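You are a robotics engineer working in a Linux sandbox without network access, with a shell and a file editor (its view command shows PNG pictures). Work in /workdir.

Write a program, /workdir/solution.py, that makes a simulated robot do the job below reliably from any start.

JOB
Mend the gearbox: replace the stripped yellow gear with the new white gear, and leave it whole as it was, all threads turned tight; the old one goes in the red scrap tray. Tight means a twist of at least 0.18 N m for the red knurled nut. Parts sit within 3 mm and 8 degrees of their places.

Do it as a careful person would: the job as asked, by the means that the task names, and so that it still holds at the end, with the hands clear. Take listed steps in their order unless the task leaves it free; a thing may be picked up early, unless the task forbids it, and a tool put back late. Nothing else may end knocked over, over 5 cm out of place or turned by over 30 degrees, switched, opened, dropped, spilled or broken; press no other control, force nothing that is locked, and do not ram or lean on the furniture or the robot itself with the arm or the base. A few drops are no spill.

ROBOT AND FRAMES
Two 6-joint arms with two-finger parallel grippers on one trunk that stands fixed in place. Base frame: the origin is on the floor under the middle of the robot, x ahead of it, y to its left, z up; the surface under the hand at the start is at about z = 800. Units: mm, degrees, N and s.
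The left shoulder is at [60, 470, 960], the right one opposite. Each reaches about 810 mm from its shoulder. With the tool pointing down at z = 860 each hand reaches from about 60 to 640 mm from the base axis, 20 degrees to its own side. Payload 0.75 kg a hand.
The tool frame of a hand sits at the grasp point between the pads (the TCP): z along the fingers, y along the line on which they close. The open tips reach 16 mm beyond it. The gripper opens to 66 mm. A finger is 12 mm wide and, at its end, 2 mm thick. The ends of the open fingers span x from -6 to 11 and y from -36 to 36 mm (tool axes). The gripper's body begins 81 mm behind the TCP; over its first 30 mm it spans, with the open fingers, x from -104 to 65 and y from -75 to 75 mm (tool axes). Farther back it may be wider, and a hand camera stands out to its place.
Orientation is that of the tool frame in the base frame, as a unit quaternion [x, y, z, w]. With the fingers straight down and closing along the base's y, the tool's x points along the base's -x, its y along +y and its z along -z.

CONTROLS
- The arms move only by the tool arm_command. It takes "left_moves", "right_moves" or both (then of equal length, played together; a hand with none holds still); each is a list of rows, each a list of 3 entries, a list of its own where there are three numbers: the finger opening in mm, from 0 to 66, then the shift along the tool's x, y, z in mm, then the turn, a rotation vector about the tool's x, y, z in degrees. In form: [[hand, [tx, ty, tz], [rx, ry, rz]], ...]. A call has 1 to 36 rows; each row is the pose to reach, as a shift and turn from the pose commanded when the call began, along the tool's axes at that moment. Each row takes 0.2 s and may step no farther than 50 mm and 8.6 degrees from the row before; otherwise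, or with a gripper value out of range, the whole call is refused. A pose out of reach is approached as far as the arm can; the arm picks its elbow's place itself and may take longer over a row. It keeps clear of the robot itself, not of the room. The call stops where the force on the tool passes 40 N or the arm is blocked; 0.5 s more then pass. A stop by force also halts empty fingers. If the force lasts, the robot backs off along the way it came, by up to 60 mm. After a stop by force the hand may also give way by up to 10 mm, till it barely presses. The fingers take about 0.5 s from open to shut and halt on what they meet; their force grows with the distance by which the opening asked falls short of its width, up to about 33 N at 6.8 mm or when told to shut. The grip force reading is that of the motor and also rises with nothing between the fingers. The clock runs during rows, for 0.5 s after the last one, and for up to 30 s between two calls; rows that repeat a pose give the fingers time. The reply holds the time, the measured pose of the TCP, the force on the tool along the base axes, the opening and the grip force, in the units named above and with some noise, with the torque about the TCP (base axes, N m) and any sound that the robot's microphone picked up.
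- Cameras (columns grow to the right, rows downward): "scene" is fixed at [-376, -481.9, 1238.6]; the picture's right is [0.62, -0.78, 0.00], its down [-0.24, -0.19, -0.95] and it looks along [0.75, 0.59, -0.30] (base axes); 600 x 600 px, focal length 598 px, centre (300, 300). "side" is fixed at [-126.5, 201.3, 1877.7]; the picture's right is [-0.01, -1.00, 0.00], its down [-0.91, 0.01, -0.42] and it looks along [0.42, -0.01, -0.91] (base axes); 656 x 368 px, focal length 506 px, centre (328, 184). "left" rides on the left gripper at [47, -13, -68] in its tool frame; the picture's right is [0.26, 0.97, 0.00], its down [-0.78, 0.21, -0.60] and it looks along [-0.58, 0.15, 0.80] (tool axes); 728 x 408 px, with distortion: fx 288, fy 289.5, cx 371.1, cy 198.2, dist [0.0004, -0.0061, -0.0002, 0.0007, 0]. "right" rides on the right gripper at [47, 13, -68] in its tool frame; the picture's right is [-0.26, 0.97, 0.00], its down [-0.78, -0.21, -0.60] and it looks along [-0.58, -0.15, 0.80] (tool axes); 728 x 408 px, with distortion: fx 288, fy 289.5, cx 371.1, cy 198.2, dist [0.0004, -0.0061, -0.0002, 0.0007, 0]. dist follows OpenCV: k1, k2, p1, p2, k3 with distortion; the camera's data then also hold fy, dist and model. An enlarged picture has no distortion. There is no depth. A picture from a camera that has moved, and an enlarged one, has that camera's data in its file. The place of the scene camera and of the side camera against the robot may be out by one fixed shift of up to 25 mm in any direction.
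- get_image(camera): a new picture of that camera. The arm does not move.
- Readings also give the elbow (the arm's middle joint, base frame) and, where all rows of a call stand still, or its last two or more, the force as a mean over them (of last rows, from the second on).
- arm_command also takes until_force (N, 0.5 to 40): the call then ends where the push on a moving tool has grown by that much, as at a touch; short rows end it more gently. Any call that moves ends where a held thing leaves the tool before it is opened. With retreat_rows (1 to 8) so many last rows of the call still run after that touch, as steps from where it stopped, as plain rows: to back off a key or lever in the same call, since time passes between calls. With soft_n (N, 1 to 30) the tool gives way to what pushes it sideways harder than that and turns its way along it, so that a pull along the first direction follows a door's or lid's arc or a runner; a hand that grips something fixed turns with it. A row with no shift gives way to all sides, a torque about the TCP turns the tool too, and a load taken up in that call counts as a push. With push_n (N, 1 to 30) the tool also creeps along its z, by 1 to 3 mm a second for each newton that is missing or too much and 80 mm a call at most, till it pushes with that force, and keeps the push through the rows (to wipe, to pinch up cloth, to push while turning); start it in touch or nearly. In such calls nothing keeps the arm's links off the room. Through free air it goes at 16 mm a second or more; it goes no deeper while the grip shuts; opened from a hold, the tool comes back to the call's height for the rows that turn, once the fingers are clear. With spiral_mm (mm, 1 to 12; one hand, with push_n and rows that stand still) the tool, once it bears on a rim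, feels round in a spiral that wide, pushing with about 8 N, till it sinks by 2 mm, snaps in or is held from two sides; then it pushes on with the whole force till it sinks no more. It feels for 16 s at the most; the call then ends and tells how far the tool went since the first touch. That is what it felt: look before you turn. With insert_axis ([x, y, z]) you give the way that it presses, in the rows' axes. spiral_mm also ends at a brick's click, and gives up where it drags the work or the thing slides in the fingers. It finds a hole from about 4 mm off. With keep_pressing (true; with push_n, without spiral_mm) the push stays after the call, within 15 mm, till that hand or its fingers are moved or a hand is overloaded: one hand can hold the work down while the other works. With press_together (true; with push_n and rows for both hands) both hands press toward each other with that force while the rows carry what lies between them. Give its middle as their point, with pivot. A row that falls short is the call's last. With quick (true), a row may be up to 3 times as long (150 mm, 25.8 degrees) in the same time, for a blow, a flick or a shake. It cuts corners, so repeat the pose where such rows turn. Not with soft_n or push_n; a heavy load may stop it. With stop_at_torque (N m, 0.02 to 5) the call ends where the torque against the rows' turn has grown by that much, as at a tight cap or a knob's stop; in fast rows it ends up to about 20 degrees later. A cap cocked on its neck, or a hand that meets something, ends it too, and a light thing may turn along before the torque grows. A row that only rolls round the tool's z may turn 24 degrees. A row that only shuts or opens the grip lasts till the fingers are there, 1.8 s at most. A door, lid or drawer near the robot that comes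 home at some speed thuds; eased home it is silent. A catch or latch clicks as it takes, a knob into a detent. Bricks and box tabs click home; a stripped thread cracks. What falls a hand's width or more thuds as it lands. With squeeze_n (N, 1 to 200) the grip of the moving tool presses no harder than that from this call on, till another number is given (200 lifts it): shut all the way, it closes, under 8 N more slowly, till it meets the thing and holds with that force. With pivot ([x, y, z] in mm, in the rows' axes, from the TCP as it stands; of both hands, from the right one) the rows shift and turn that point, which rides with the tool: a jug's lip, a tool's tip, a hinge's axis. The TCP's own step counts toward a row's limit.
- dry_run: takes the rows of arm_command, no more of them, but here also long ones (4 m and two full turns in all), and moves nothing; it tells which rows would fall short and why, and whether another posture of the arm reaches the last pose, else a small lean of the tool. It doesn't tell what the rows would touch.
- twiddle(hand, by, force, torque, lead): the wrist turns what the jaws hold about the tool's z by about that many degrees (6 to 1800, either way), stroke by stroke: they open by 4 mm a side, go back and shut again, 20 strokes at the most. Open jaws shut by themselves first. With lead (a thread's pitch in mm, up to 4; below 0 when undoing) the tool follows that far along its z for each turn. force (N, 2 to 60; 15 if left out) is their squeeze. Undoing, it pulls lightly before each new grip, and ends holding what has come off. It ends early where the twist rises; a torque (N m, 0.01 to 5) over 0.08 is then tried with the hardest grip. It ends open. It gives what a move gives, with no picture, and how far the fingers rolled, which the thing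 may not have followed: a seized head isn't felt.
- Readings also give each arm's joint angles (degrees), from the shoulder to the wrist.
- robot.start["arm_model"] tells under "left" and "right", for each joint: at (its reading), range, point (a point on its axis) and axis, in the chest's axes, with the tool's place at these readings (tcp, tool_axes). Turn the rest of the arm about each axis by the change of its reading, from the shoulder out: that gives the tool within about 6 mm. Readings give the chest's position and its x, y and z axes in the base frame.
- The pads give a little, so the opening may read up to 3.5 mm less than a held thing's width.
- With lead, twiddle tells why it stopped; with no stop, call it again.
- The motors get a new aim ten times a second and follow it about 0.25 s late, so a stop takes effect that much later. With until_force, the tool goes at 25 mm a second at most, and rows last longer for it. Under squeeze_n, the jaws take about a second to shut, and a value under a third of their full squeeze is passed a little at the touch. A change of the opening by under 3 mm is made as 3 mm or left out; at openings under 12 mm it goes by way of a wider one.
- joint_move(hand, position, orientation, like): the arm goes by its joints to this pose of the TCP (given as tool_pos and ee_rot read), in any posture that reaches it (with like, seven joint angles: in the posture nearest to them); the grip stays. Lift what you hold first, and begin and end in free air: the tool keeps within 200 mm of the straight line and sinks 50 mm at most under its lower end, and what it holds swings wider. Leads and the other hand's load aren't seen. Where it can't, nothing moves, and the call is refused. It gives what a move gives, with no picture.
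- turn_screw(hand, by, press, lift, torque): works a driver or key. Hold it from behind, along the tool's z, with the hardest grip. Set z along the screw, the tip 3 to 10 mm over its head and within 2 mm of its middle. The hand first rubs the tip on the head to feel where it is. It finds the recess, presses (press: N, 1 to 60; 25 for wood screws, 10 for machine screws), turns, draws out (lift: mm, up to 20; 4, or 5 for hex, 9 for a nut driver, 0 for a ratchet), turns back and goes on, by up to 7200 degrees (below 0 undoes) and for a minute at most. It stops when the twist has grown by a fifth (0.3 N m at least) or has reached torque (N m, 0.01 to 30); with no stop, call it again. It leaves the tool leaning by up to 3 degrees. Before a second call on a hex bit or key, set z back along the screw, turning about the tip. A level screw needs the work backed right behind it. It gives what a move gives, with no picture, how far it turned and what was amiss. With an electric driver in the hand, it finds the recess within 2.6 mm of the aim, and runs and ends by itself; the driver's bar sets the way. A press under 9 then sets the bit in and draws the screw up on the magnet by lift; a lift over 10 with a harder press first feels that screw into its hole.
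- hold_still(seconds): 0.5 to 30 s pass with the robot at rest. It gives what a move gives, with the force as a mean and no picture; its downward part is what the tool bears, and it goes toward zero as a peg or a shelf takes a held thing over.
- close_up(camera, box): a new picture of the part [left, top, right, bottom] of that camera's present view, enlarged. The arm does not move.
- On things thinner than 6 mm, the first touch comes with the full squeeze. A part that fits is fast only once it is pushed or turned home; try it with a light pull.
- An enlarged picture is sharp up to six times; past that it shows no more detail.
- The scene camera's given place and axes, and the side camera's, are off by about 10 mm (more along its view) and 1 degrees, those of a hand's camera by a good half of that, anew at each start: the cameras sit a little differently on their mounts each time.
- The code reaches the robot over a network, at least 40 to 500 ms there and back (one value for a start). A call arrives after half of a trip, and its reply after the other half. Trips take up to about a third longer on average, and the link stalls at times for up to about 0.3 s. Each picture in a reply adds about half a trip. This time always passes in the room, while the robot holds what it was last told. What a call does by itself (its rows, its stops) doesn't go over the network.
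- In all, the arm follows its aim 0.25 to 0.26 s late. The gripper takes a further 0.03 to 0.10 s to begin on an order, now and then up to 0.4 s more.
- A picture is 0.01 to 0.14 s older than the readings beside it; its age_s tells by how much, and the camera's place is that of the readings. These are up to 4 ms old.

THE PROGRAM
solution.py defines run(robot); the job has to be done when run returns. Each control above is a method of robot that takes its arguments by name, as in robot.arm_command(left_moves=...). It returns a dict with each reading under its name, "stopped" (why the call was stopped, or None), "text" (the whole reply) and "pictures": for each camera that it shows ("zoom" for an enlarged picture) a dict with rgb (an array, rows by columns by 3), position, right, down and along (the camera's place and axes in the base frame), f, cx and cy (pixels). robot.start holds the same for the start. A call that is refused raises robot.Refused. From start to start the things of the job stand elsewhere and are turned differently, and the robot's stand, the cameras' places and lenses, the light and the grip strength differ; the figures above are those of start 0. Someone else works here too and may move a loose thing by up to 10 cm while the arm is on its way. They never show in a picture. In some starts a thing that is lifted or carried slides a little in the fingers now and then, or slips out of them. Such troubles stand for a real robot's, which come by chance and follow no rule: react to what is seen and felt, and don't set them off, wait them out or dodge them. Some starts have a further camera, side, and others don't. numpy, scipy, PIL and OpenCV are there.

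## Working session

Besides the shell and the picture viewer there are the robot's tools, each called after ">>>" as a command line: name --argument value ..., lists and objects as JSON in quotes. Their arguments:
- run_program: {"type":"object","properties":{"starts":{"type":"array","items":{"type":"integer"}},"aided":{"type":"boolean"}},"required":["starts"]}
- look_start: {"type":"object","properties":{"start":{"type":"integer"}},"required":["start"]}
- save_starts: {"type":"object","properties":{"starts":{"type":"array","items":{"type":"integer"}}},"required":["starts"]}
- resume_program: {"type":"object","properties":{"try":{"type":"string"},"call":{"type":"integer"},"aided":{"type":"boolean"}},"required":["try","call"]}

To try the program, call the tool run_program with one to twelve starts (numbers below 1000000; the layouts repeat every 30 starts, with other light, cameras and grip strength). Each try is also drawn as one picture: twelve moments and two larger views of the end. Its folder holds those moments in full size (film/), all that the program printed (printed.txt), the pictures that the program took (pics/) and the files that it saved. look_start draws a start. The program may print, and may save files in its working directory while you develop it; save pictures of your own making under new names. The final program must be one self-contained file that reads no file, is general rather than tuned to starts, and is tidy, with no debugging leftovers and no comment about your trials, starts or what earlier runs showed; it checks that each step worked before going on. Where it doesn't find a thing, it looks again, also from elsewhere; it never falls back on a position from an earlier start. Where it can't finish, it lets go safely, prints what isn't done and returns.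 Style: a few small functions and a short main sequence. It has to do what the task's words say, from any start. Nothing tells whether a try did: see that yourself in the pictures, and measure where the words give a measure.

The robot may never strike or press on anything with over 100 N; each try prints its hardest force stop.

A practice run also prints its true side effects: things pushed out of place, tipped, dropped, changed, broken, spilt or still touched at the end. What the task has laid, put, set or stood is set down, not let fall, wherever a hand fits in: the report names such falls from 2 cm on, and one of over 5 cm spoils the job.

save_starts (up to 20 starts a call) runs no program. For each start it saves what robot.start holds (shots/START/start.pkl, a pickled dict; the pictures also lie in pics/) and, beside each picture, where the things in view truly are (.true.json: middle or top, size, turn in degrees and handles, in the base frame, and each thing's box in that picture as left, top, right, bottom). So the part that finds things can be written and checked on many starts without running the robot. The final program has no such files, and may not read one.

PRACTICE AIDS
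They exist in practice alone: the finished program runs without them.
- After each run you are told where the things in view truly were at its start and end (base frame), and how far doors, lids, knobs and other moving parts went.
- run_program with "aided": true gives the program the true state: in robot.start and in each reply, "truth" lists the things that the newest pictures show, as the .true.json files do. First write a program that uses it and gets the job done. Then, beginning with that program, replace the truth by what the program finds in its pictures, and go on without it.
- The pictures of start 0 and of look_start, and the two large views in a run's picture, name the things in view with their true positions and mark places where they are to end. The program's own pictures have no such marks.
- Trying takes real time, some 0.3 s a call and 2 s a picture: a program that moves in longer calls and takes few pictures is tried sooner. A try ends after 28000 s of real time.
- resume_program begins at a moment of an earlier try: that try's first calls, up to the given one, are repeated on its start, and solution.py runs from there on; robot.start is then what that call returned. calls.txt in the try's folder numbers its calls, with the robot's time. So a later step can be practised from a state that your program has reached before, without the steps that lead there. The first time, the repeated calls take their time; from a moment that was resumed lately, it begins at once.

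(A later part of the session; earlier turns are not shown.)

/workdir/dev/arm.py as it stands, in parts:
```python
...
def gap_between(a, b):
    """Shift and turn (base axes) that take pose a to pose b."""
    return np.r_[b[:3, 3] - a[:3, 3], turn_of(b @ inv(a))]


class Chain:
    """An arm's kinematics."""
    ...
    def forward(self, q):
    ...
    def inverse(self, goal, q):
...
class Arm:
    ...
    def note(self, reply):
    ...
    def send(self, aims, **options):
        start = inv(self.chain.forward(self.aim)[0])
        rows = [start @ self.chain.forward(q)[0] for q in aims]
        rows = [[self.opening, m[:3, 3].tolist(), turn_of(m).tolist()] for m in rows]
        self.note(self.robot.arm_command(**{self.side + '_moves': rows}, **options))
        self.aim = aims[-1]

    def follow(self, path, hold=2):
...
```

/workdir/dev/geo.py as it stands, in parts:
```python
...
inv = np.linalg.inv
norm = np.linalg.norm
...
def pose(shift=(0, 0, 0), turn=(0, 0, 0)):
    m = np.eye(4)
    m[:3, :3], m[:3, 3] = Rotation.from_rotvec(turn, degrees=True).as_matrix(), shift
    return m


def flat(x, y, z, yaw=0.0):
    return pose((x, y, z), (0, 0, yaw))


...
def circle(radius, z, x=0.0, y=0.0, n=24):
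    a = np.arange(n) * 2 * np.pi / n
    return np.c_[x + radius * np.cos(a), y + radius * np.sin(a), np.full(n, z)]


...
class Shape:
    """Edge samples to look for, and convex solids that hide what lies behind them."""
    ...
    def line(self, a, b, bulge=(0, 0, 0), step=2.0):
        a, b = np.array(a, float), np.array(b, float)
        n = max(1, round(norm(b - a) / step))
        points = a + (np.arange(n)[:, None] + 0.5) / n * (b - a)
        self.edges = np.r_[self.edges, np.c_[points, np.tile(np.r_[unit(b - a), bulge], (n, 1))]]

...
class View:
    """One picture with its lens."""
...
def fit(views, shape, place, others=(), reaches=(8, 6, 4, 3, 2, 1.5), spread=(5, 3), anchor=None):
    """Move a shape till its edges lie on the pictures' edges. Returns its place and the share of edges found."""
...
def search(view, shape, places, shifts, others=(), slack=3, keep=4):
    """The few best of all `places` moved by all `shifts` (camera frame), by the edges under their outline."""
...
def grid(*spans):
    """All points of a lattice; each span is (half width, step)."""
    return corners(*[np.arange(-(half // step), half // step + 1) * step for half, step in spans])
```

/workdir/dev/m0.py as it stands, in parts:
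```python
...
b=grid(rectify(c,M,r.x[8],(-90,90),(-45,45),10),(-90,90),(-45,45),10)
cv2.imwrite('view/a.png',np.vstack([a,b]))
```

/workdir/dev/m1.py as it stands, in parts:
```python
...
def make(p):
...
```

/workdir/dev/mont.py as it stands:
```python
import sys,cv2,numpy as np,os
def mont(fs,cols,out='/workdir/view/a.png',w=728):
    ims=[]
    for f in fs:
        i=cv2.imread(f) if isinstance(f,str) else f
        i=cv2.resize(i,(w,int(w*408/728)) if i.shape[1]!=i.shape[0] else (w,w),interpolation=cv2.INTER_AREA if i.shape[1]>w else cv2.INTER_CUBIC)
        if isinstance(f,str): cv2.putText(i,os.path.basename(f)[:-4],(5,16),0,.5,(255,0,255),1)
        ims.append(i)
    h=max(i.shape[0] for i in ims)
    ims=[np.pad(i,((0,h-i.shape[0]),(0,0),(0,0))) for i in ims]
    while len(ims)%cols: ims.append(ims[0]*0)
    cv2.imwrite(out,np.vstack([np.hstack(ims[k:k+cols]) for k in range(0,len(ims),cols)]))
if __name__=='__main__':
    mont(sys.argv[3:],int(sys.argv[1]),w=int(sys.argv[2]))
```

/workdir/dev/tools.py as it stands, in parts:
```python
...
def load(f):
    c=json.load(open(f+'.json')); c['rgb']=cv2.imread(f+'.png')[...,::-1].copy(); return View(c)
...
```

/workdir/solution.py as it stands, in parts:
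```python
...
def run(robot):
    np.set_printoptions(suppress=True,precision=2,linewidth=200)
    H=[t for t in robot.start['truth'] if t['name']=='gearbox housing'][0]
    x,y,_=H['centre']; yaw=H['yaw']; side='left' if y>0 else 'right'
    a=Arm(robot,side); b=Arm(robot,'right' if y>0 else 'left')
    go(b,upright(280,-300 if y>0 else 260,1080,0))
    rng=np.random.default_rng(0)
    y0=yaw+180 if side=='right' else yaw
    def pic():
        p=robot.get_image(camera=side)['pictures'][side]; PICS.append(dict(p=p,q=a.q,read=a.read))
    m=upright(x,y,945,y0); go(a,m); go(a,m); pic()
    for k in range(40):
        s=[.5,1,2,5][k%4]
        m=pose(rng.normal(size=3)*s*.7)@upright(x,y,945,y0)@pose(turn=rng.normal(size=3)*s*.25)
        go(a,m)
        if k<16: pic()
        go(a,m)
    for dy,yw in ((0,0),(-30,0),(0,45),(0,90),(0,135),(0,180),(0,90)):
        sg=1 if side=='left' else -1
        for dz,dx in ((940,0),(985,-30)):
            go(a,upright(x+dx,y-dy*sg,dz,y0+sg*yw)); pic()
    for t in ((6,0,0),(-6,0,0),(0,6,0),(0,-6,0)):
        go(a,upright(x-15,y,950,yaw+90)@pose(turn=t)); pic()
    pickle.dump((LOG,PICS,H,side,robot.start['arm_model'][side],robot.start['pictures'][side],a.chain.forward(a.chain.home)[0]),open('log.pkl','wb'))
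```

>>> run_program --starts '[0,20]' --aided true

```text
start 0: the program ran to its end; ended at 208 s after 136 calls; force stops 0; side effects: none; picture: runs/006_start0/film.png
truly, at the start (base frame, mm): gearbox housing middle [392.0, -71.0, 854.0], turned -102.0 degrees; black gear middle [398.0, -41.0, 853.0], turned -102.0 degrees; white gear middle [316.0, 196.0, 818.0], turned 83.0 degrees; blue gear middle [386.0, -100.0, 871.0], turned -102.0 degrees; bridge bar middle [392.0, -71.0, 886.0], turned -102.0 degrees; red knurled nut middle [392.0, -71.0, 898.0], turned -102.0 degrees; stripped yellow gear middle [392.0, -71.0, 862.0], turned -102.0 degrees; scrap top [390.0, -239.0, 813.0], turned -90.0 degrees; plywood work board middle [372.0, 1.0, 804.0], turned -90.0 degrees; red scrap tray middle [390.0, -239.0, 820.0], turned -90.0 degrees; blue motor shaft middle [640.0, 114.0, 835.0], turned to 0.0 degrees (shut 0.0, open 360.0); blue turntable motor middle [657.0, 127.0, 817.0], turned 38.0 degrees; big cardboard offcut middle [595.0, 319.0, 802.0], turned -88.0 degrees; super glue tube middle [599.0, -298.0, 805.0], turned 118.0 degrees; black cross connector middle [628.0, -162.0, 810.0], turned -74.0 degrees; super glue tube cap middle [626.0, -284.0, 806.0], turned 118.0 degrees
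truly, at the end (base frame, mm): gearbox housing middle [392.0, -71.0, 854.0], turned -102.0 degrees; black gear middle [398.0, -41.0, 853.0], turned -102.0 degrees; white gear middle [316.0, 196.0, 818.0], turned 83.0 degrees; blue gear middle [386.0, -100.0, 871.0], turned -102.0 degrees; bridge bar middle [392.0, -71.0, 886.0], turned -102.0 degrees; red knurled nut middle [392.0, -71.0, 898.0], turned -102.0 degrees; stripped yellow gear middle [392.0, -71.0, 862.0], turned -102.0 degrees; scrap top [390.0, -239.0, 813.0], turned -90.0 degrees; plywood work board middle [372.0, 1.0, 804.0], turned -90.0 degrees; red scrap tray middle [390.0, -239.0, 820.0], turned -90.0 degrees; black cross connector middle [628.0, -162.0, 810.0], turned -74.0 degrees; blue motor shaft middle [640.0, 114.0, 835.0], turned to 0.0 degrees (shut 0.0, open 360.0); super glue tube middle [599.0, -298.0, 805.0], turned 118.0 degrees; gearbox leaflet middle [371.0, 542.0, 933.0], turned -88.0 degrees; super glue tube cap middle [626.0, -284.0, 806.0], turned 118.0 degrees; cardboard disc middle [699.0, 1.0, 804.0], turned -90.0 degrees
truly, parts that move: blue motor shaft turns from 0 (shut) to 360 (open) degrees: 0 at the start, 0 to 0 on the way, 0 at the end

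start 20: the program ran to its end; ended at 249 s after 136 calls; force stops 0; side effects: none; picture: runs/006_start20/film.png
truly, at the start (base frame, mm): gearbox housing middle [391.0, 4.0, 854.0], turned -95.0 degrees; black gear middle [394.0, 33.0, 853.0], turned -95.0 degrees; white gear middle [415.0, 146.0, 818.0], turned -98.0 degrees; blue gear middle [389.0, -26.0, 871.0], turned -95.0 degrees; bridge bar middle [391.0, 4.0, 886.0], turned -95.0 degrees; red knurled nut middle [391.0, 4.0, 898.0], turned -95.0 degrees; stripped yellow gear middle [391.0, 4.0, 862.0], turned -95.0 degrees; scrap top [404.0, -190.0, 813.0], turned -89.0 degrees; plywood work board middle [380.0, 49.0, 804.0], turned -89.0 degrees; red scrap tray middle [404.0, -190.0, 820.0], turned -89.0 degrees; blue motor shaft middle [640.0, 164.0, 835.0], turned to 0.0 degrees (shut 0.0, open 360.0); super glue tube middle [599.0, -248.0, 805.0], turned 118.0 degrees; blue turntable motor middle [657.0, 178.0, 817.0], turned 38.0 degrees; black cross connector middle [628.0, -112.0, 810.0], turned -74.0 degrees; super glue tube cap middle [626.0, -234.0, 806.0], turned 118.0 degrees; cardboard disc middle [699.0, 51.0, 804.0], turned -90.0 degrees
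truly, at the end (base frame, mm): gearbox housing middle [391.0, 4.0, 854.0], turned -95.0 degrees; black gear middle [394.0, 33.0, 853.0], turned -95.0 degrees; white gear middle [415.0, 146.0, 818.0], turned -98.0 degrees; blue gear middle [389.0, -26.0, 871.0], turned -95.0 degrees; bridge bar middle [391.0, 4.0, 886.0], turned -95.0 degrees; red knurled nut middle [391.0, 4.0, 898.0], turned -95.0 degrees; stripped yellow gear middle [391.0, 4.0, 862.0], turned -95.0 degrees; scrap top [404.0, -190.0, 813.0], turned -89.0 degrees; plywood work board middle [380.0, 49.0, 804.0], turned -89.0 degrees; red scrap tray middle [404.0, -190.0, 820.0], turned -89.0 degrees; black cross connector middle [628.0, -112.0, 810.0], turned -74.0 degrees; blue motor shaft middle [640.0, 164.0, 835.0], turned to 0.0 degrees (shut 0.0, open 360.0); super glue tube middle [599.0, -248.0, 805.0], turned 118.0 degrees; blue turntable motor middle [657.0, 178.0, 817.0], turned 38.0 degrees; cardboard disc middle [699.0, 51.0, 804.0], turned -90.0 degrees; super glue tube cap middle [626.0, -234.0, 806.0], turned 118.0 degrees
truly, parts that move: blue motor shaft turns from 0 (shut) to 360 (open) degrees: 0 at the start, 0 to 0 on the way, 0 at the end
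```

```bash
cd /workdir; cat > dev/a1.py <<'EOF'
from tools import *
exec(open('dev/arm.py').read())
from m1 import make,par as par0
from m3f import FING
from scipy.optimize import least_squares
S=make({**par0,'sx':77,'sz':.6,'pr':6,'hr':3.7,'nr':13.35})
for d in ('006_start0','006_start20'):
    LOG,PICS,H,side,model,p0,tool0=pickle.load(open(f'runs/{d}/log.pkl','rb'))
    L=LOG[3:83]
    print(d,side,'q',L[0]['q'])
    for k in range(4):
        print(' step',[.5,1,2,5][k],'rms err 1st',np.sqrt(np.mean([l['err']**2 for l in L[2*k::8]],0)),'2nd',np.sqrt(np.mean([l['err']**2 for l in L[2*k+1::8]],0)))
    want=np.array([l['goal']-l['before'] for l in L]); got=np.array([l['q']-l['before'] for l in L]); pk=np.array([l['peak'] for l in L])
    for j in range(6):
        a=pk[got[:,j]>.08,j];b=pk[got[:,j]<-.08,j]; print('  j',j,'hi %.2f+-%.2f lo %.2f+-%.2f half %.2f'%(a.mean(),a.std(),b.mean(),b.std(),(a.mean()-b.mean())/2),'err %.2f'%(got-want)[:,j].std())
    v=View(p0); M=inv(v.place)@tool0
    Mt=max((fit([v],FING,m,spread=(8,.3)) for m in search(v,FING,[M],grid((14,1.4),(10,1.4),(16,2)))),key=lambda f:f[1])[0]
    Hm=flat(*H['centre'][:2],809,H['yaw']); ch=Chain(model,[0,0,960]); D=[]; corr=np.eye(4)
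    for P in PICS:
        v=View(P['p']); M=Mt@inv(P['read'])@Hm
        Mh,sh=max((fit([v],S,m) for m in search(v,S,[M],grid((10,1.5),(10,1.5),(8,4)))),key=lambda f:f[1])
        Mh,sh=fit([v],S,Mh,reaches=(2,1.5,1.5),spread=(20,10))
        D.append((P['q'],Hm@inv(Mh)@Mt,sh,P['read']))
    print(np.array([np.r_[gap_between(x[3],x[1]),x[2]] for x in D[:3]+D[17:]]))
    def res(x,D=D):
        return np.concatenate([gap_between(ch.forward(q+x[:6])[0]@pose(x[9:12],x[12:15]),Hm@flat(x[6],x[7],0,x[8])@inv(Hm)@t)*[1,1,1,3,3,3] for q,t,_,_ in D]+[x[6:9]*3,x[9:12]*.3,x[12:15]])
    r=least_squares(res,np.zeros(15)); R=r.fun[:-9].reshape(-1,6)/[1,1,1,3,3,3]
    print('offsets',r.x[:6],'box',r.x[6:9],'tool',r.x[9:]); print('resid small moves',R[:17].std(0),'big',R[17:].std(0))
    pickle.dump(D,open(f'dev/{d}.pkl','wb'))
EOF
cat > dev/m3f.py <<'EOF'
from geo import *
def fingers(o=66):
    s=Shape()
    for k in (1,-1):
        f=lambda x,y,z:(x,k*(o/2+y),z)
        s.line(f(8,-.1,15.55),f(-1.26,-.1,15.55),step=.8); s.line(f(-1.26,-.1,15.55),f(-17.42,4.32,-30),step=1.6); s.line(f(8.7,2.13,15),f(14.84,14.96,-15),step=1.6)
    return s
FING=fingers()
EOF
time python3 dev/a1.py
```

```text
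006_start0 right q [ 50.24  34.97  60.61   0.09  84.5  -27.8 ]
 step 0.5 rms err 1st [0.62 0.97 1.22 0.18 0.18 0.14] 2nd [0.82 1.08 1.26 0.2  0.22 0.06]
 step 1 rms err 1st [0.8  0.9  1.46 0.22 0.19 0.15] 2nd [1.21 1.11 1.88 0.29 0.32 0.11]
 step 2 rms err 1st [0.92 1.   1.46 0.22 0.27 0.11] 2nd [0.87 1.06 1.23 0.25 0.24 0.15]
 step 5 rms err 1st [0.76 0.82 1.08 0.25 0.26 0.15] 2nd [0.87 0.73 1.89 0.26 0.23 0.1 ]
  j 0 hi 0.27+-0.05 lo -0.28+-0.07 half 0.28 err 0.07
  j 1 hi 0.16+-0.11 lo -1.25+-0.12 half 0.70 err 0.12
  j 2 hi 0.65+-0.18 lo -0.11+-0.18 half 0.38 err 0.34
  j 3 hi 0.06+-0.12 lo -0.06+-0.10 half 0.06 err 0.13
  j 4 hi -0.19+-0.21 lo -0.34+-0.20 half 0.08 err 0.28
  j 5 hi 0.22+-0.13 lo -0.21+-0.14 half 0.22 err 0.12
[[ 0.07 -3.03 -0.37  0.64  2.2   0.11  0.95]
 [ 0.22 -3.02 -0.19  0.72  2.03  0.09  0.95]
 [-0.02 -3.01 -0.59  0.73  2.15  0.11  0.95]
 [ 0.03 -3.09 -0.49  0.76  2.06  0.01  0.96]
 [-1.11 -2.51  0.99  0.25  2.07 -0.08  0.84]
 [-0.38 -2.74 -0.32  0.74  2.12 -0.12  0.95]
 [-1.1  -1.96 -0.46  0.46  1.79 -0.08  0.84]
 [-0.21 -3.19 -0.26  0.59  1.93  0.07  0.81]
 [-5.74 -1.51 -2.1  -0.43 -1.08  0.06  0.71]
 [ 0.12 -3.29 -0.46  0.54  2.04  0.02  0.83]
 [-3.61 -1.85 -1.75 -0.11  0.04  0.02  0.71]
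 [-0.37 -3.53 -0.12  0.73  2.05  0.11  0.86]
 [-0.32 -3.28 -0.94  0.51  2.11  0.26  0.8 ]
 [-0.02 -3.4  -0.74  0.67  2.3  -0.05  0.91]
 [ 0.12 -3.53 -0.82  0.67  2.32  0.15  0.89]
 [-0.06 -3.25 -0.46  0.63  2.08 -0.05  0.82]
 [-3.35 -2.32 -1.59  0.1   0.11  0.03  0.71]
 [-0.76 -2.44 -0.94  0.47  0.71  0.05  0.71]
 [-1.16 -2.58 -0.47  0.32  0.67 -0.14  0.71]
 [ 0.34 -2.79  0.37  0.93  2.06  0.08  0.75]
 [ 0.62 -3.98 -1.4   0.52  2.4  -0.13  0.82]]
offsets [-0.8   0.14 -0.36  1.69  1.13 -1.09] box [ 0.03 -0.    0.11] tool [ 0.17 -0.14  1.26 -0.09 -0.27  0.  ]
resid small moves [0.21 0.18 0.14 0.07 0.08 0.04] big [1.61 0.64 0.67 0.38 0.94 0.09]
006_start20 left q [ 54.51  54.12  25.69   0.11 100.47 -40.42]
 step 0.5 rms err 1st [0.7  1.   4.37 0.3  0.25 0.17] 2nd [0.63 0.4  2.37 0.25 0.17 0.16]
 step 1 rms err 1st [0.81 0.69 2.8  0.34 0.24 0.1 ] 2nd [0.46 0.45 2.91 0.32 0.2  0.1 ]
 step 2 rms err 1st [0.98 0.72 2.8  0.27 0.22 0.18] 2nd [0.87 0.88 2.9  0.27 0.19 0.15]
 step 5 rms err 1st [0.76 1.74 4.57 0.18 0.21 0.16] 2nd [1.21 1.31 4.16 0.3  0.2  0.17]
  j 0 hi 0.23+-0.08 lo -0.29+-0.08 half 0.26 err 0.07
  j 1 hi -0.70+-0.61 lo -1.80+-0.49 half 0.55 err 0.34
  j 2 hi 1.50+-0.58 lo 1.23+-0.78 half 0.13 err 0.90
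  j 3 hi 0.17+-0.11 lo 0.03+-0.14 half 0.07 err 0.14
  j 4 hi -0.76+-0.55 lo -0.73+-0.37 half -0.01 err 0.59
  j 5 hi 0.09+-0.13 lo -0.30+-0.11 half 0.20 err 0.14
[[-4.96 -2.    1.43 -2.77  0.87  1.09  0.9 ]
 [-5.53 -1.6   1.47 -2.5   1.07  1.06  0.9 ]
 [-5.17 -1.9   2.02 -2.65  1.04  1.08  0.92]
 [-4.2  -2.75  1.41 -2.81  0.91  1.06  0.9 ]
 [-4.85 -2.56  0.94 -2.82  1.16  0.81  0.93]
 [-4.04 -3.39  1.43 -2.88  1.01  1.3   0.86]
 [-4.21 -3.01  1.18 -2.82  1.22  1.12  0.92]
 [-5.24 -2.33 -2.08 -2.93  0.14  1.    0.82]
 [-2.99 -2.44  1.58 -2.77  2.    0.86  0.93]
 [-3.92 -2.58  1.13 -3.01  1.25  1.08  0.89]
 [-3.49 -2.19  1.41 -2.89  1.74  0.72  0.86]
 [-4.16 -2.24  1.68 -3.15  1.26  0.89  0.85]
 [-4.34 -2.03  1.36 -3.18  1.26  0.76  0.9 ]
 [-4.45 -1.99  1.21 -3.3   0.93  1.04  0.95]
 [-4.44 -1.67  1.43 -3.19  1.28  0.79  0.89]
 [-4.82 -2.27  1.13 -3.1   0.62  0.86  0.86]
 [-2.55 -2.23  1.35 -2.93  2.26  0.76  0.86]
 [-3.86 -2.76  2.49 -2.92  1.42  1.4   0.83]
 [-0.86 -4.35  0.21 -3.15  1.01  0.64  0.85]
 [-0.84 -5.8   2.72 -3.03  1.26  0.66  0.84]
 [-4.8  -1.67  1.07 -2.77  1.57  0.98  0.88]]
offsets [-0.49 -2.43  2.69  2.61 -2.02  0.82] box [ 0.53  0.46 -0.07] tool [-0.18 -0.62  9.07 -0.04  0.2  -0.  ]
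resid small moves [0.47 0.49 0.58 0.07 0.07 0.03] big [1.34 0.98 1.1  0.09 0.44 0.08]
real	0m19.057s
user	0m18.774s
sys	0m0.611s
```

```bash
cd /workdir; cat > dev/exp.py <<'EOF'
import pickle
def upright(x,y,z,yaw): return flat(x,y,z,yaw)@pose(turn=(0,180,0))
def go(a,goal,step=20):
    m=a.chain.forward(a.q)[0]; g=gap_between(m,goal); n=int(max(2,norm(g[:3])/step+1,norm(g[3:])/5+1)); q=a.q; path=[]
    for k in np.arange(1,n+1)/n:
        t=pose(turn=g[3:]*k)@m; t[:3,3]=m[:3,3]+g[:3]*k
        q=a.chain.inverse(t,q); path.append(q)
    a.follow(path)
LOG=[]
def run(robot):
    H=[t for t in robot.start['truth'] if t['name']=='gearbox housing'][0]
    x,y,_=H['centre']; yaw=H['yaw']; side='left' if y>0 else 'right'
    a=Arm(robot,side); b=Arm(robot,'right' if y>0 else 'left')
    go(b,upright(280,-300 if y>0 else 260,1080,0))
    y0=yaw+180 if side=='right' else yaw
    m=upright(x,y,945,y0); go(a,m); go(a,m)
    q0=a.aim.copy()
    def to(j,d,hold=0):
        q=q0.copy(); q[j]+=d; a.send([q]*(1+hold)); LOG.append((j,a.aim.copy(),a.q.copy(),a.reply['t'],a.reply[side+'_wrist_force']))
    for j,s in ((0,.1),(1,.2),(2,.2),(3,.15),(4,.15)):
        for k in list(range(0,9))+list(range(8,-9,-1))+[-8]*3+list(range(-8,1))+[0,0,8,8,8,0,0,0,-8,-8,0,0,4,0,-4,0]:
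            to(j,k*s)
    pickle.dump(LOG,open('log.pkl','wb'))
EOF
cat dev/geo.py dev/arm.py dev/exp.py > solution.py
cat > dev/a2.py <<'EOF'
from tools import *
ds=sorted(glob.glob('runs/%s_*'%sys.argv[1]))
im=np.full((1100,900*len(ds),3),255,np.uint8)
for c,d in enumerate(ds):
    L=pickle.load(open(d+'/log.pkl','rb'))
    for j in range(5):
        C=np.array([l[1] for l in L if l[0]==j]);Q=np.array([l[2] for l in L if l[0]==j]); Q0=Q-Q[0]
        C=C[:,j]-C[0,j]; sc=95/abs(C).max()
        for A,col in [(C,(255,0,0)),(Q0[:,j],(0,0,255))]+[(Q0[:,k],(0,170,0)) for k in range(5) if k!=j]:
            P=np.c_[c*900+15+np.arange(len(A))*16,j*220+110-A*sc].astype(int)
            cv2.polylines(im,[P],False,col,1)
            if col[1]==0:
                for p in P: cv2.circle(im,tuple(map(int,p)),2,col,-1)
        cv2.putText(im,'%s j%d +-%.1f'%(d[5:],j,abs(C).max()),(c*900+300,j*220+20),0,.5,(0,0,0))
cv2.imwrite('view/a.png',im)
EOF
```

```text
(no output)
```

>>> run_program --starts '[0,20]' --aided true

```text
start 0: the program ran to its end; ended at 234 s after 273 calls; force stops 0; side effects: none; picture: runs/007_start0/film.png
truly, at the start (base frame, mm): gearbox housing middle [392.0, -71.0, 854.0], turned -102.0 degrees; black gear middle [398.0, -41.0, 853.0], turned -102.0 degrees; white gear middle [316.0, 196.0, 818.0], turned 83.0 degrees; blue gear middle [386.0, -100.0, 871.0], turned -102.0 degrees; bridge bar middle [392.0, -71.0, 886.0], turned -102.0 degrees; red knurled nut middle [392.0, -71.0, 898.0], turned -102.0 degrees; stripped yellow gear middle [392.0, -71.0, 862.0], turned -102.0 degrees; scrap top [390.0, -239.0, 813.0], turned -90.0 degrees; plywood work board middle [372.0, 1.0, 804.0], turned -90.0 degrees;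 red scrap tray middle [390.0, -239.0, 820.0], turned -90.0 degrees; blue motor shaft middle [640.0, 114.0, 835.0], turned to 0.0 degrees (shut 0.0, open 360.0); blue turntable motor middle [657.0, 127.0, 817.0], turned 38.0 degrees; big cardboard offcut middle [595.0, 319.0, 802.0], turned -88.0 degrees; super glue tube middle [599.0, -298.0, 805.0], turned 118.0 degrees; black cross connector middle [628.0, -162.0, 810.0], turned -74.0 degrees; super glue tube cap middle [626.0, -284.0, 806.0], turned 118.0 degrees
truly, at the end (base frame, mm): gearbox housing middle [392.0, -71.0, 854.0], turned -102.0 degrees; black gear middle [398.0, -41.0, 853.0], turned -102.0 degrees; white gear middle [316.0, 196.0, 818.0], turned 83.0 degrees; blue gear middle [386.0, -100.0, 871.0], turned -102.0 degrees; bridge bar middle [392.0, -71.0, 886.0], turned -102.0 degrees; red knurled nut middle [392.0, -71.0, 898.0], turned -102.0 degrees; stripped yellow gear middle [392.0, -71.0, 862.0], turned -102.0 degrees; scrap top [390.0, -239.0, 813.0], turned -90.0 degrees; plywood work board middle [372.0, 1.0, 804.0], turned -90.0 degrees; red scrap tray middle [390.0, -239.0, 820.0], turned -90.0 degrees; black cross connector middle [628.0, -162.0, 810.0], turned -74.0 degrees; blue motor shaft middle [640.0, 114.0, 835.0], turned to 0.0 degrees (shut 0.0, open 360.0); super glue tube middle [599.0, -298.0, 805.0], turned 118.0 degrees; super glue tube cap middle [626.0, -284.0, 806.0], turned 118.0 degrees; cardboard disc middle [699.0, 1.0, 804.0], turned -90.0 degrees; gearbox leaflet middle [371.0, 542.0, 933.0], turned -88.0 degrees
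truly, parts that move: blue motor shaft turns from 0 (shut) to 360 (open) degrees: 0 at the start, 0 to 0 on the way, 0 at the end

start 20: the program ran to its end; ended at 306 s after 273 calls; force stops 0; side effects: none; picture: runs/007_start20/film.png
truly, at the start (base frame, mm): gearbox housing middle [391.0, 4.0, 854.0], turned -95.0 degrees; black gear middle [394.0, 33.0, 853.0], turned -95.0 degrees; white gear middle [415.0, 146.0, 818.0], turned -98.0 degrees; blue gear middle [389.0, -26.0, 871.0], turned -95.0 degrees; bridge bar middle [391.0, 4.0, 886.0], turned -95.0 degrees; red knurled nut middle [391.0, 4.0, 898.0], turned -95.0 degrees; stripped yellow gear middle [391.0, 4.0, 862.0], turned -95.0 degrees; scrap top [404.0, -190.0, 813.0], turned -89.0 degrees; plywood work board middle [380.0, 49.0, 804.0], turned -89.0 degrees; red scrap tray middle [404.0, -190.0, 820.0], turned -89.0 degrees; blue motor shaft middle [640.0, 164.0, 835.0], turned to 0.0 degrees (shut 0.0, open 360.0); super glue tube middle [599.0, -248.0, 805.0], turned 118.0 degrees; blue turntable motor middle [657.0, 178.0, 817.0], turned 38.0 degrees; black cross connector middle [628.0, -112.0, 810.0], turned -74.0 degrees; super glue tube cap middle [626.0, -234.0, 806.0], turned 118.0 degrees; cardboard disc middle [699.0, 51.0, 804.0], turned -90.0 degrees
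truly, at the end (base frame, mm): gearbox housing middle [391.0, 4.0, 854.0], turned -95.0 degrees; black gear middle [394.0, 33.0, 853.0], turned -95.0 degrees; white gear middle [415.0, 146.0, 818.0], turned -98.0 degrees; blue gear middle [389.0, -26.0, 871.0], turned -95.0 degrees; bridge bar middle [391.0, 4.0, 886.0], turned -95.0 degrees; red knurled nut middle [391.0, 4.0, 898.0], turned -95.0 degrees; stripped yellow gear middle [391.0, 4.0, 862.0], turned -95.0 degrees; scrap top [404.0, -190.0, 813.0], turned -89.0 degrees; plywood work board middle [380.0, 49.0, 804.0], turned -89.0 degrees; red scrap tray middle [404.0, -190.0, 820.0], turned -89.0 degrees; black cross connector middle [628.0, -112.0, 810.0], turned -74.0 degrees; blue motor shaft middle [640.0, 164.0, 835.0], turned to 0.0 degrees (shut 0.0, open 360.0); blue turntable motor middle [657.0, 178.0, 817.0], turned 38.0 degrees; cardboard disc middle [699.0, 51.0, 804.0], turned -90.0 degrees; super glue tube middle [599.0, -248.0, 805.0], turned 118.0 degrees; super glue tube cap middle [626.0, -234.0, 806.0], turned 118.0 degrees
truly, parts that move: blue motor shaft turns from 0 (shut) to 360 (open) degrees: 0 at the start, 0 to 0 on the way, 0 at the end
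```

```bash
cd /workdir; python3 dev/a2.py 007
```

```text
(no output)
```

View /workdir/view/a.png

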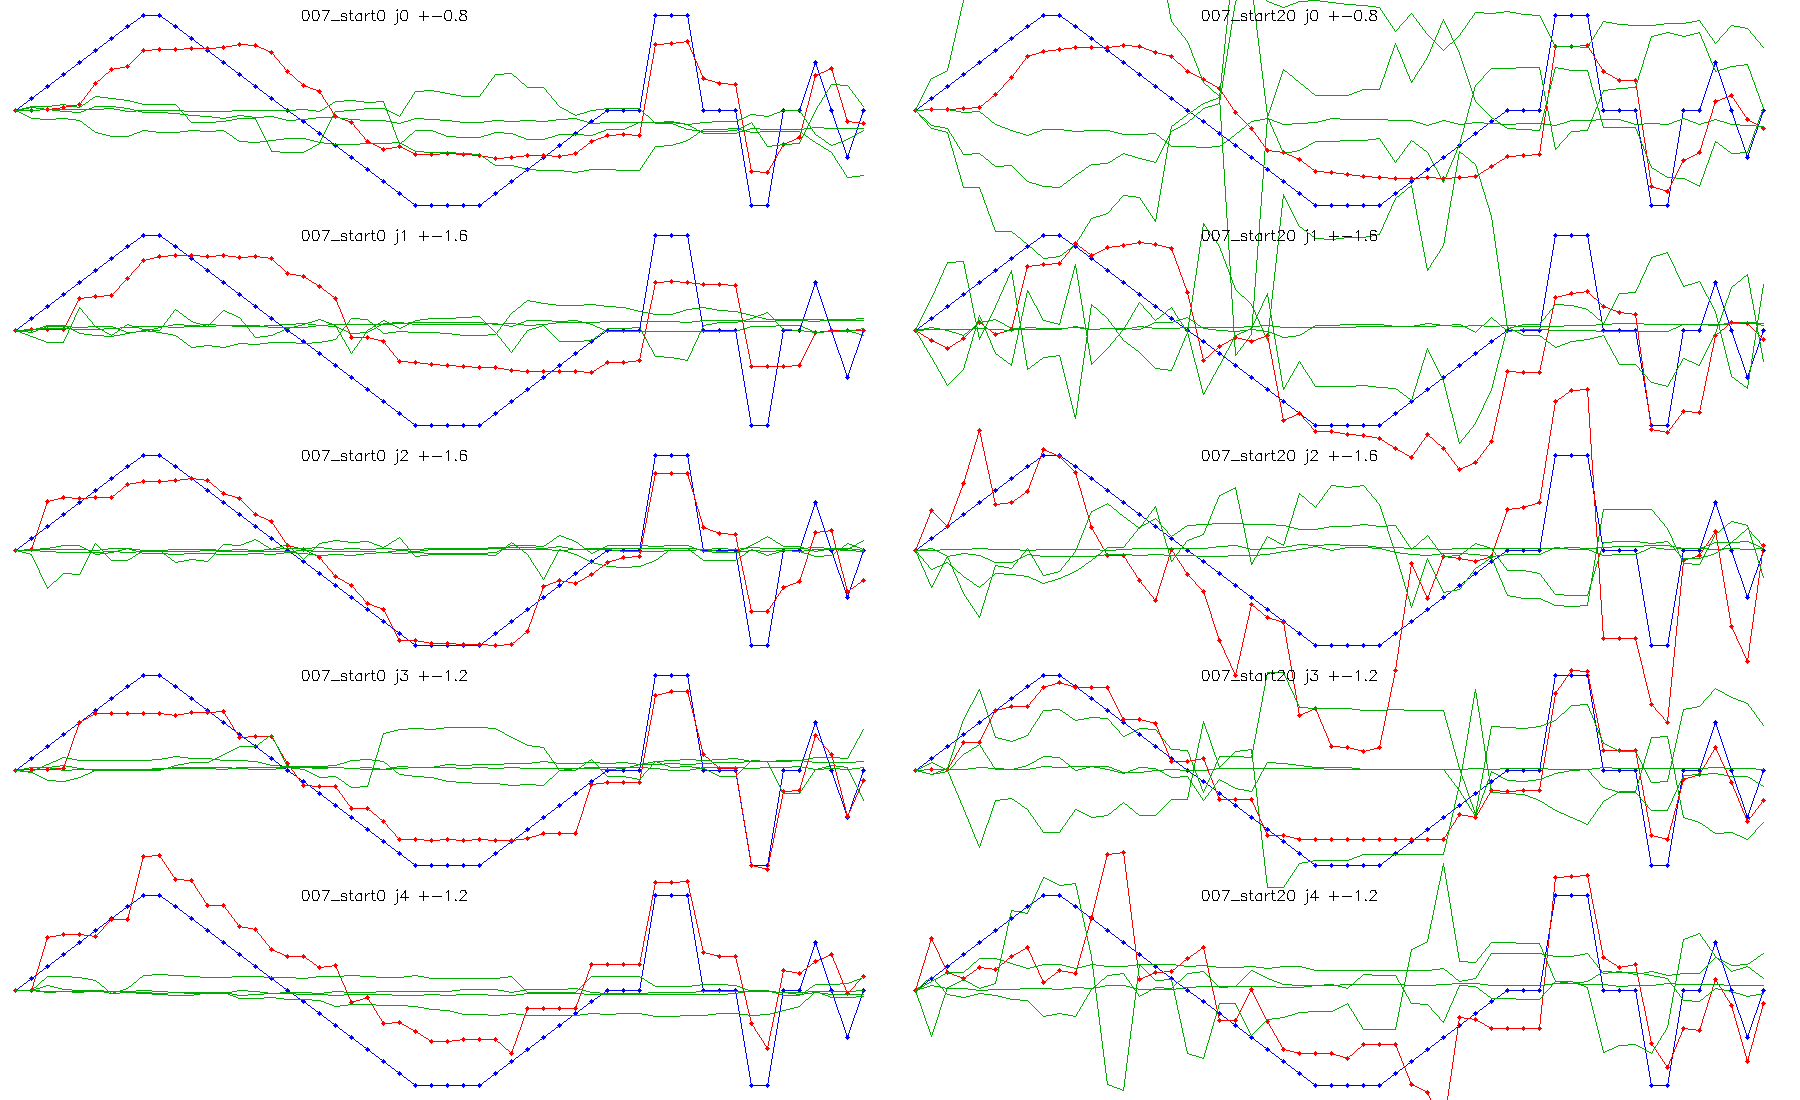

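```bash
cd /workdir; cat > dev/a3.py <<'EOF'
from tools import *
exec(open('dev/arm.py').read())
for s,side,j,n in ((20,'left',0,38),(0,'right',3,26)):
    L=pickle.load(open(f'runs/007_start{s}/log.pkl','rb')); ch=Chain(pickle.load(open(f'shots/{s}/start.pkl','rb'))['arm_model'][side],[0,0,960])
    L=[l for l in L if l[0]==j]
    for i,l in enumerate(L[:n]):
        a=ch.forward(l[1])[0]
        print('%.2f'%(l[3]-L[i-1][3]),a[:3,3],'%.2f'%(l[1]-L[0][1])[j],(l[2]-L[0][2])[:5],(l[2]-L[0][2])[[1,2,4]].sum().round(2))
EOF
python3 dev/a3.py
```

```text
-57.80 [391.28   3.9  944.88] 0.00 [0. 0. 0. 0. 0.] 0.0
1.10 [390.46   3.32 944.88] 0.10 [ 0.   -0.13  0.26  0.   -0.15] -0.02
1.00 [389.65   2.74 944.88] 0.20 [ 0.   -0.15  0.33  0.   -0.19] -0.01
1.10 [388.83   2.17 944.88] 0.30 [ 0.02 -0.38  0.93 -0.02 -0.65] -0.09
1.00 [388.01   1.6  944.88] 0.40 [ 0.02 -0.36  0.94 -0.02 -0.65] -0.07
1.10 [387.2    1.02 944.88] 0.50 [ 0.13 -0.48  1.46 -0.12 -1.02] -0.05
1.10 [386.38   0.45 944.88] 0.60 [ 0.28 -0.46  1.47 -0.17 -1.02] -0.02
1.10 [385.56  -0.12 944.88] 0.70 [ 0.45 -0.6   1.74 -0.22 -1.13] 0.01
1.10 [384.74  -0.68 944.88] 0.80 [ 0.49 -0.65  1.95 -0.16 -1.25] 0.06
1.10 [384.74  -0.68 944.88] 0.80 [ 0.51 -0.65  1.96 -0.16 -1.23] 0.08
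1.00 [385.56  -0.12 944.88] 0.70 [ 0.52 -0.55  1.77 -0.18 -1.13] 0.09
1.20 [386.38   0.45 944.88] 0.60 [ 0.53 -0.46  1.57 -0.17 -0.92] 0.2
1.10 [387.2    1.02 944.88] 0.50 [ 0.53 -0.45  1.54 -0.17 -0.87] 0.21
1.10 [388.01   1.6  944.88] 0.40 [ 0.54 -0.37  1.36 -0.21 -0.72] 0.28
1.10 [388.83   2.17 944.88] 0.30 [ 0.54 -0.41  1.43 -0.21 -0.73] 0.29
1.10 [389.65   2.74 944.88] 0.20 [ 0.49 -0.44  1.56 -0.2  -0.94] 0.17
1.30 [390.46   3.32 944.88] 0.10 [ 0.45 -0.18  0.74 -0.31 -0.14] 0.43
1.10 [391.28   3.9  944.88] 0.00 [ 0.33 -0.11  0.58 -0.31 -0.04] 0.43
1.10 [392.09   4.48 944.88] -0.10 [ 0.25  0.01  0.23 -0.31  0.05] 0.3
1.10 [392.9    5.06 944.88] -0.20 [ 0.18  0.05  0.11 -0.3   0.1 ] 0.27
1.10 [393.71   5.64 944.88] -0.30 [-0.02  0.91 -2.07 -0.2   1.45] 0.29
1.20 [394.52   6.22 944.88] -0.40 [-0.16  1.14 -1.89 -0.1   1.09] 0.33
1.10 [395.33   6.81 944.88] -0.50 [-0.34  0.91 -0.06 -0.08 -0.05] 0.8
1.10 [396.14   7.39 944.88] -0.60 [-0.36  0.86  0.34 -0.12 -0.37] 0.84
1.10 [396.95   7.98 944.88] -0.70 [-0.42  0.91  0.23 -0.11 -0.34] 0.81
1.10 [397.75   8.57 944.88] -0.80 [-0.51  0.93  0.12 -0.11 -0.26] 0.79
1.00 [397.75   8.57 944.88] -0.80 [-0.53  0.91  0.12 -0.07 -0.27] 0.76
1.10 [397.75   8.57 944.88] -0.80 [-0.54  0.89  0.12 -0.08 -0.26] 0.75
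1.10 [397.75   8.57 944.88] -0.80 [-0.56  0.88  0.17 -0.08 -0.25] 0.79
1.10 [397.75   8.57 944.88] -0.80 [-0.57  0.86  0.17 -0.08 -0.24] 0.79
1.10 [396.95   7.98 944.88] -0.70 [-0.58  0.66  0.56 -0.09 -0.44] 0.78
1.00 [396.14   7.39 944.88] -0.60 [-0.58  0.81  0.23 -0.09 -0.26] 0.79
1.10 [395.33   6.81 944.88] -0.50 [-0.56  0.64  0.45 -0.13 -0.36] 0.72
1.10 [394.52   6.22 944.88] -0.40 [-0.57  0.5   0.76 -0.09 -0.61] 0.65
1.00 [393.71   5.64 944.88] -0.30 [-0.57  0.63  0.47 -0.12 -0.29] 0.81
1.10 [392.9    5.06 944.88] -0.20 [-0.56  0.82  0.07 -0.11  0.21] 1.09
1.10 [392.09   4.48 944.88] -0.10 [-0.47  0.82 -0.06 -0.11  0.35] 1.1
1.10 [391.28   3.9  944.88] 0.00 [-0.39  0.83 -0.15 -0.12  0.35] 1.02
-43.80 [391.83 -71.34 946.83] 0.00 [0. 0. 0. 0. 0.] 0.0
0.90 [391.43 -71.01 946.83] 0.15 [ 0.03  0.03 -0.02  0.01 -0.03] -0.02
0.80 [391.03 -70.67 946.83] 0.30 [ 0.03  0.03  0.07  0.01 -0.13] -0.02
0.80 [390.63 -70.34 946.84] 0.45 [ 0.05 -0.01  0.16  0.02 -0.14] 0.0
0.80 [390.23 -70.01 946.84] 0.60 [ 0.02  0.    0.12  0.61 -0.09] 0.04
0.80 [389.83 -69.67 946.85] 0.75 [-0.    0.01  0.12  0.71 -0.  ] 0.12
0.90 [389.43 -69.34 946.85] 0.90 [-0.    0.01  0.12  0.71 -0.  ] 0.12
0.80 [389.03 -69.01 946.86] 1.05 [-0.    0.01  0.12  0.71 -0.  ] 0.12
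0.80 [388.63 -68.67 946.87] 1.20 [-0.    0.01  0.12  0.71 -0.  ] 0.12
0.80 [388.63 -68.67 946.87] 1.20 [ 0.    0.01  0.13  0.71 -0.  ] 0.14
0.90 [389.03 -69.01 946.86] 1.05 [0.03 0.02 0.17 0.69 0.05] 0.25
0.80 [389.43 -69.34 946.85] 0.90 [0.02 0.04 0.14 0.73 0.09] 0.27
0.80 [389.83 -69.67 946.85] 0.75 [0.02 0.03 0.14 0.73 0.1 ] 0.26
0.80 [390.23 -70.01 946.84] 0.60 [0.01 0.04 0.12 0.73 0.19] 0.35
0.80 [390.63 -70.34 946.84] 0.45 [0.03 0.02 0.12 0.42 0.29] 0.43
0.90 [391.03 -70.67 946.83] 0.30 [0.03 0.01 0.11 0.42 0.29] 0.41
0.80 [391.43 -71.01 946.83] 0.15 [0.03 0.   0.05 0.42 0.44] 0.5
0.80 [391.83 -71.34 946.83] 0.00 [0.03 0.03 0.04 0.08 0.03] 0.1
0.80 [392.23 -71.67 946.83] -0.15 [ 0.03  0.03  0.04 -0.2   0.01] 0.08
0.90 [392.63 -72.01 946.83] -0.30 [ 0.03  0.02  0.05 -0.2  -0.09] -0.02
0.80 [393.03 -72.34 946.84] -0.45 [ 0.03  0.03  0.06 -0.21 -0.09] -0.0
0.80 [393.43 -72.67 946.84] -0.60 [ 0.02  0.02  0.12 -0.49 -0.22] -0.07
0.80 [393.84 -73.01 946.85] -0.75 [ 0.01  0.03  0.14 -0.49 -0.21] -0.05
0.80 [394.24 -73.34 946.86] -0.90 [ 0.01  0.01  0.11 -0.66  0.46] 0.58
0.90 [394.64 -73.67 946.86] -1.05 [ 0.04  0.02 -0.05 -0.88  0.51] 0.47
0.80 [395.04 -74.   946.88] -1.20 [ 0.03  0.03 -0.09 -0.88  0.52] 0.47
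```

```bash
cd /workdir; python3 - <<'EOF'
s=open('dev/exp.py').read()
s=s[:s.index("    def to(j,d")]+'''    np.set_printoptions(suppress=True,precision=2,linewidth=200)
    def to(j,d,mode):
        q=q0.copy(); q[j]+=d
        if mode=='jm':
            m=a.chain.forward(q)[0]
            a.note(robot.joint_move(hand=side,position=m[:3,3].tolist(),orientation=Rotation.from_matrix(m[:3,:3]).as_quat().tolist(),like=np.insert(q,2,0).tolist())); a.aim=q
        elif mode==0: a.send([q,q,q])
        else: a.send([q+[0,0,0,0,0,mode],q])
        return a.q.copy(),a.reply['t']
    for mode in (0,1.5,6,'jm'):
        for j,s in ((0,.1),(3,.15)):
            ks=list(range(0,7))+list(range(5,-7,-1))+list(range(-5,1))
            R=[to(j,k*s,mode) for k in ks]; Q=np.array([r[0] for r in R]); Q-=Q[0]
            print('mode',mode,'j',j,'dt %.1f'%((R[-1][1]-R[0][1])/len(ks)),'std',Q.std(0)); print('  lag',' '.join('%.2f'%x for x in np.array(ks)*s-Q[:,j])); print('  j2 ',' '.join('%.2f'%x for x in Q[:,2]))
'''
open('dev/exp.py','w').write(s)
EOF
cat dev/geo.py dev/arm.py dev/exp.py > solution.py
```

```text
(no output)
```

>>> run_program --starts '[20]' --aided true

```text
start 20: the program ran to its end; ended at 272 s after 203 calls; force stops 0; side effects: none; picture: runs/008_start20/film.png
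truly, at the start (base frame, mm): gearbox housing middle [391.0, 4.0, 854.0], turned -95.0 degrees; black gear middle [394.0, 33.0, 853.0], turned -95.0 degrees; white gear middle [415.0, 146.0, 818.0], turned -98.0 degrees; blue gear middle [389.0, -26.0, 871.0], turned -95.0 degrees; bridge bar middle [391.0, 4.0, 886.0], turned -95.0 degrees; red knurled nut middle [391.0, 4.0, 898.0], turned -95.0 degrees; stripped yellow gear middle [391.0, 4.0, 862.0], turned -95.0 degrees; scrap top [404.0, -190.0, 813.0], turned -89.0 degrees; plywood work board middle [380.0, 49.0, 804.0], turned -89.0 degrees; red scrap tray middle [404.0, -190.0, 820.0], turned -89.0 degrees; blue motor shaft middle [640.0, 164.0, 835.0], turned to 0.0 degrees (shut 0.0, open 360.0); super glue tube middle [599.0, -248.0, 805.0], turned 118.0 degrees; blue turntable motor middle [657.0, 178.0, 817.0], turned 38.0 degrees; black cross connector middle [628.0, -112.0, 810.0], turned -74.0 degrees; super glue tube cap middle [626.0, -234.0, 806.0], turned 118.0 degrees; cardboard disc middle [699.0, 51.0, 804.0], turned -90.0 degrees
truly, at the end (base frame, mm): gearbox housing middle [391.0, 4.0, 854.0], turned -95.0 degrees; black gear middle [394.0, 33.0, 853.0], turned -95.0 degrees; white gear middle [415.0, 146.0, 818.0], turned -98.0 degrees; blue gear middle [389.0, -26.0, 871.0], turned -95.0 degrees; bridge bar middle [391.0, 4.0, 886.0], turned -95.0 degrees; red knurled nut middle [391.0, 4.0, 898.0], turned -95.0 degrees; stripped yellow gear middle [391.0, 4.0, 862.0], turned -95.0 degrees; scrap top [404.0, -190.0, 813.0], turned -89.0 degrees; plywood work board middle [380.0, 49.0, 804.0], turned -89.0 degrees; red scrap tray middle [404.0, -190.0, 820.0], turned -89.0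 degrees; black cross connector middle [628.0, -112.0, 810.0], turned -74.0 degrees; blue motor shaft middle [640.0, 164.0, 835.0], turned to 0.0 degrees (shut 0.0, open 360.0); blue turntable motor middle [657.0, 178.0, 817.0], turned 38.0 degrees; cardboard disc middle [699.0, 51.0, 804.0], turned -90.0 degrees; super glue tube middle [599.0, -248.0, 805.0], turned 118.0 degrees; super glue tube cap middle [626.0, -234.0, 806.0], turned 118.0 degrees
truly, parts that move: blue motor shaft turns from 0 (shut) to 360 (open) degrees: 0 at the start, 0 to 0 on the way, 0 at the end
.94 0.95 1.45 1.52 1.53 1.33 1.11 0.45 0.38 0.08 -0.04 -0.14 -0.18 -0.27 1.26 0.84 1.05 1.12 0.83 1.24 1.22 1.45
mode 0 j 3 dt 1.4 std [0.05 0.14 0.41 0.51 0.32 0.07]
  lag 0.00 0.00 0.05 0.22 0.10 0.25 0.19 0.03 -0.12 -0.17 -0.30 -0.45 0.03 -0.12 -0.27 -0.42 0.03 -0.11 -0.16 -0.01 0.14 0.17 0.32 0.06 0.21
  j2  0.00 -0.67 -0.68 -1.84 -1.90 -1.90 -0.75 -0.67 -0.99 -1.26 -1.16 -1.19 -1.25 -0.93 -1.05 -1.25 -1.28 -0.96 -1.27 -1.14 -1.17 -1.40 -1.46 -0.90 -0.90
mode 1.5 j 0 dt 1.2 std [0.3  0.18 0.54 0.1  0.42 0.11]
  lag 0.00 0.06 0.19 0.17 0.09 0.18 0.14 0.04 -0.08 -0.19 -0.29 -0.37 -0.45 -0.41 -0.37 -0.46 -0.47 -0.33 -0.29 -0.20 -0.09 0.00 0.12 0.18 0.18
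  j2  0.00 0.71 0.50 -0.09 0.31 0.91 1.01 0.26 0.40 0.82 1.02 2.22 0.60 0.70 0.59 0.38 -0.13 0.21 0.89 0.10 -0.30 0.10 -0.11 -0.20 -0.11
mode 1.5 j 3 dt 1.3 std [0.04 0.2  0.54 0.51 0.41 0.14]
  lag 0.00 0.30 0.02 -0.01 -0.02 -0.03 0.22 0.16 0.15 0.18 0.02 -0.09 -0.16 -0.11 -0.15 -0.12 -0.08 -0.00 0.13 0.05 0.07 0.27 0.20 0.08 0.24
  j2  0.00 0.02 1.02 1.03 0.70 0.63 0.71 0.19 2.13 1.10 1.59 0.86 0.40 0.84 1.12 1.31 0.20 0.99 0.71 -0.57 0.74 0.72 0.42 0.31 0.69
mode 6 j 0 dt 1.3 std [0.3  0.27 0.85 0.07 0.56 0.11]
  lag 0.00 0.11 0.19 0.14 0.16 0.17 0.21 0.08 -0.03 -0.12 -0.21 -0.35 -0.38 -0.43 -0.31 -0.31 -0.35 -0.38 -0.25 -0.13 -0.04 0.06 0.13 0.20 0.21
  j2  0.00 0.30 0.21 0.26 1.59 0.99 1.89 0.91 -0.12 -0.26 0.59 0.66 1.09 -0.50 0.09 0.68 0.96 0.28 -0.50 -0.14 -0.71 -1.23 -1.88 -0.71 -0.69
mode 6 j 3 dt 1.3 std [0.05 0.2  0.75 0.53 0.55 0.12]
  lag 0.00 0.05 -0.03 0.14 -0.09 0.08 0.01 -0.13 -0.28 -0.04 -0.17 -0.27 -0.07 0.07 -0.01 -0.04 -0.20 -0.16 -0.07 0.14 0.01 -0.07 0.18 -0.07 -0.06
  j2  0.00 -0.29 -1.02 0.20 0.32 -1.38 0.89 -0.46 1.04 0.01 -0.08 -0.27 -2.10 -0.90 -0.91 -0.48 -0.19 -1.38 -1.40 0.19 -0.37 -1.07 -0.91 -0.17 -1.58
mode jm j 0 dt 1.0 std [0.26 0.14 0.52 0.07 0.44 0.08]
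  lag 0.00 0.09 0.18 0.28 0.24 0.09 0.13 0.00 -0.10 -0.19 -0.29 -0.31 -0.34 -0.42 -0.40 -0.47 -0.45 -0.41 -0.48 -0.33 -0.23 -0.12 -0.02 0.08 0.18
  j2  0.00 0.75 0.76 0.84 0.61 0.97 1.51 1.44 1.38 1.06 1.23 1.13 1.13 0.43 0.53 0.65 0.43 0.25 1.95 2.14 1.91 1.05 1.25 0.73 1.13
mode jm j 3 dt 1.0 std [0.04 0.12 0.39 0.5  0.36 0.05]
  lag 0.00 -0.17 -0.02 0.13 0.03 -0.14 -0.02 -0.17 -0.32 -0.37 -0.52 -0.14 -0.19 -0.36 -0.51 -0.07 -0.22 -0.33 -0.48 -0.33 -0.22 -0.02 0.13 0.05 -0.11
  j2  0.00 0.88 0.88 0.85 -0.25 -0.21 0.05 -0.02 0.18 0.05 0.05 -0.34 0.00 -0.20 -0.20 0.00 0.01 -0.31 -0.35 -0.36 -0.23 -0.23 -0.13 -0.82 0.37
```

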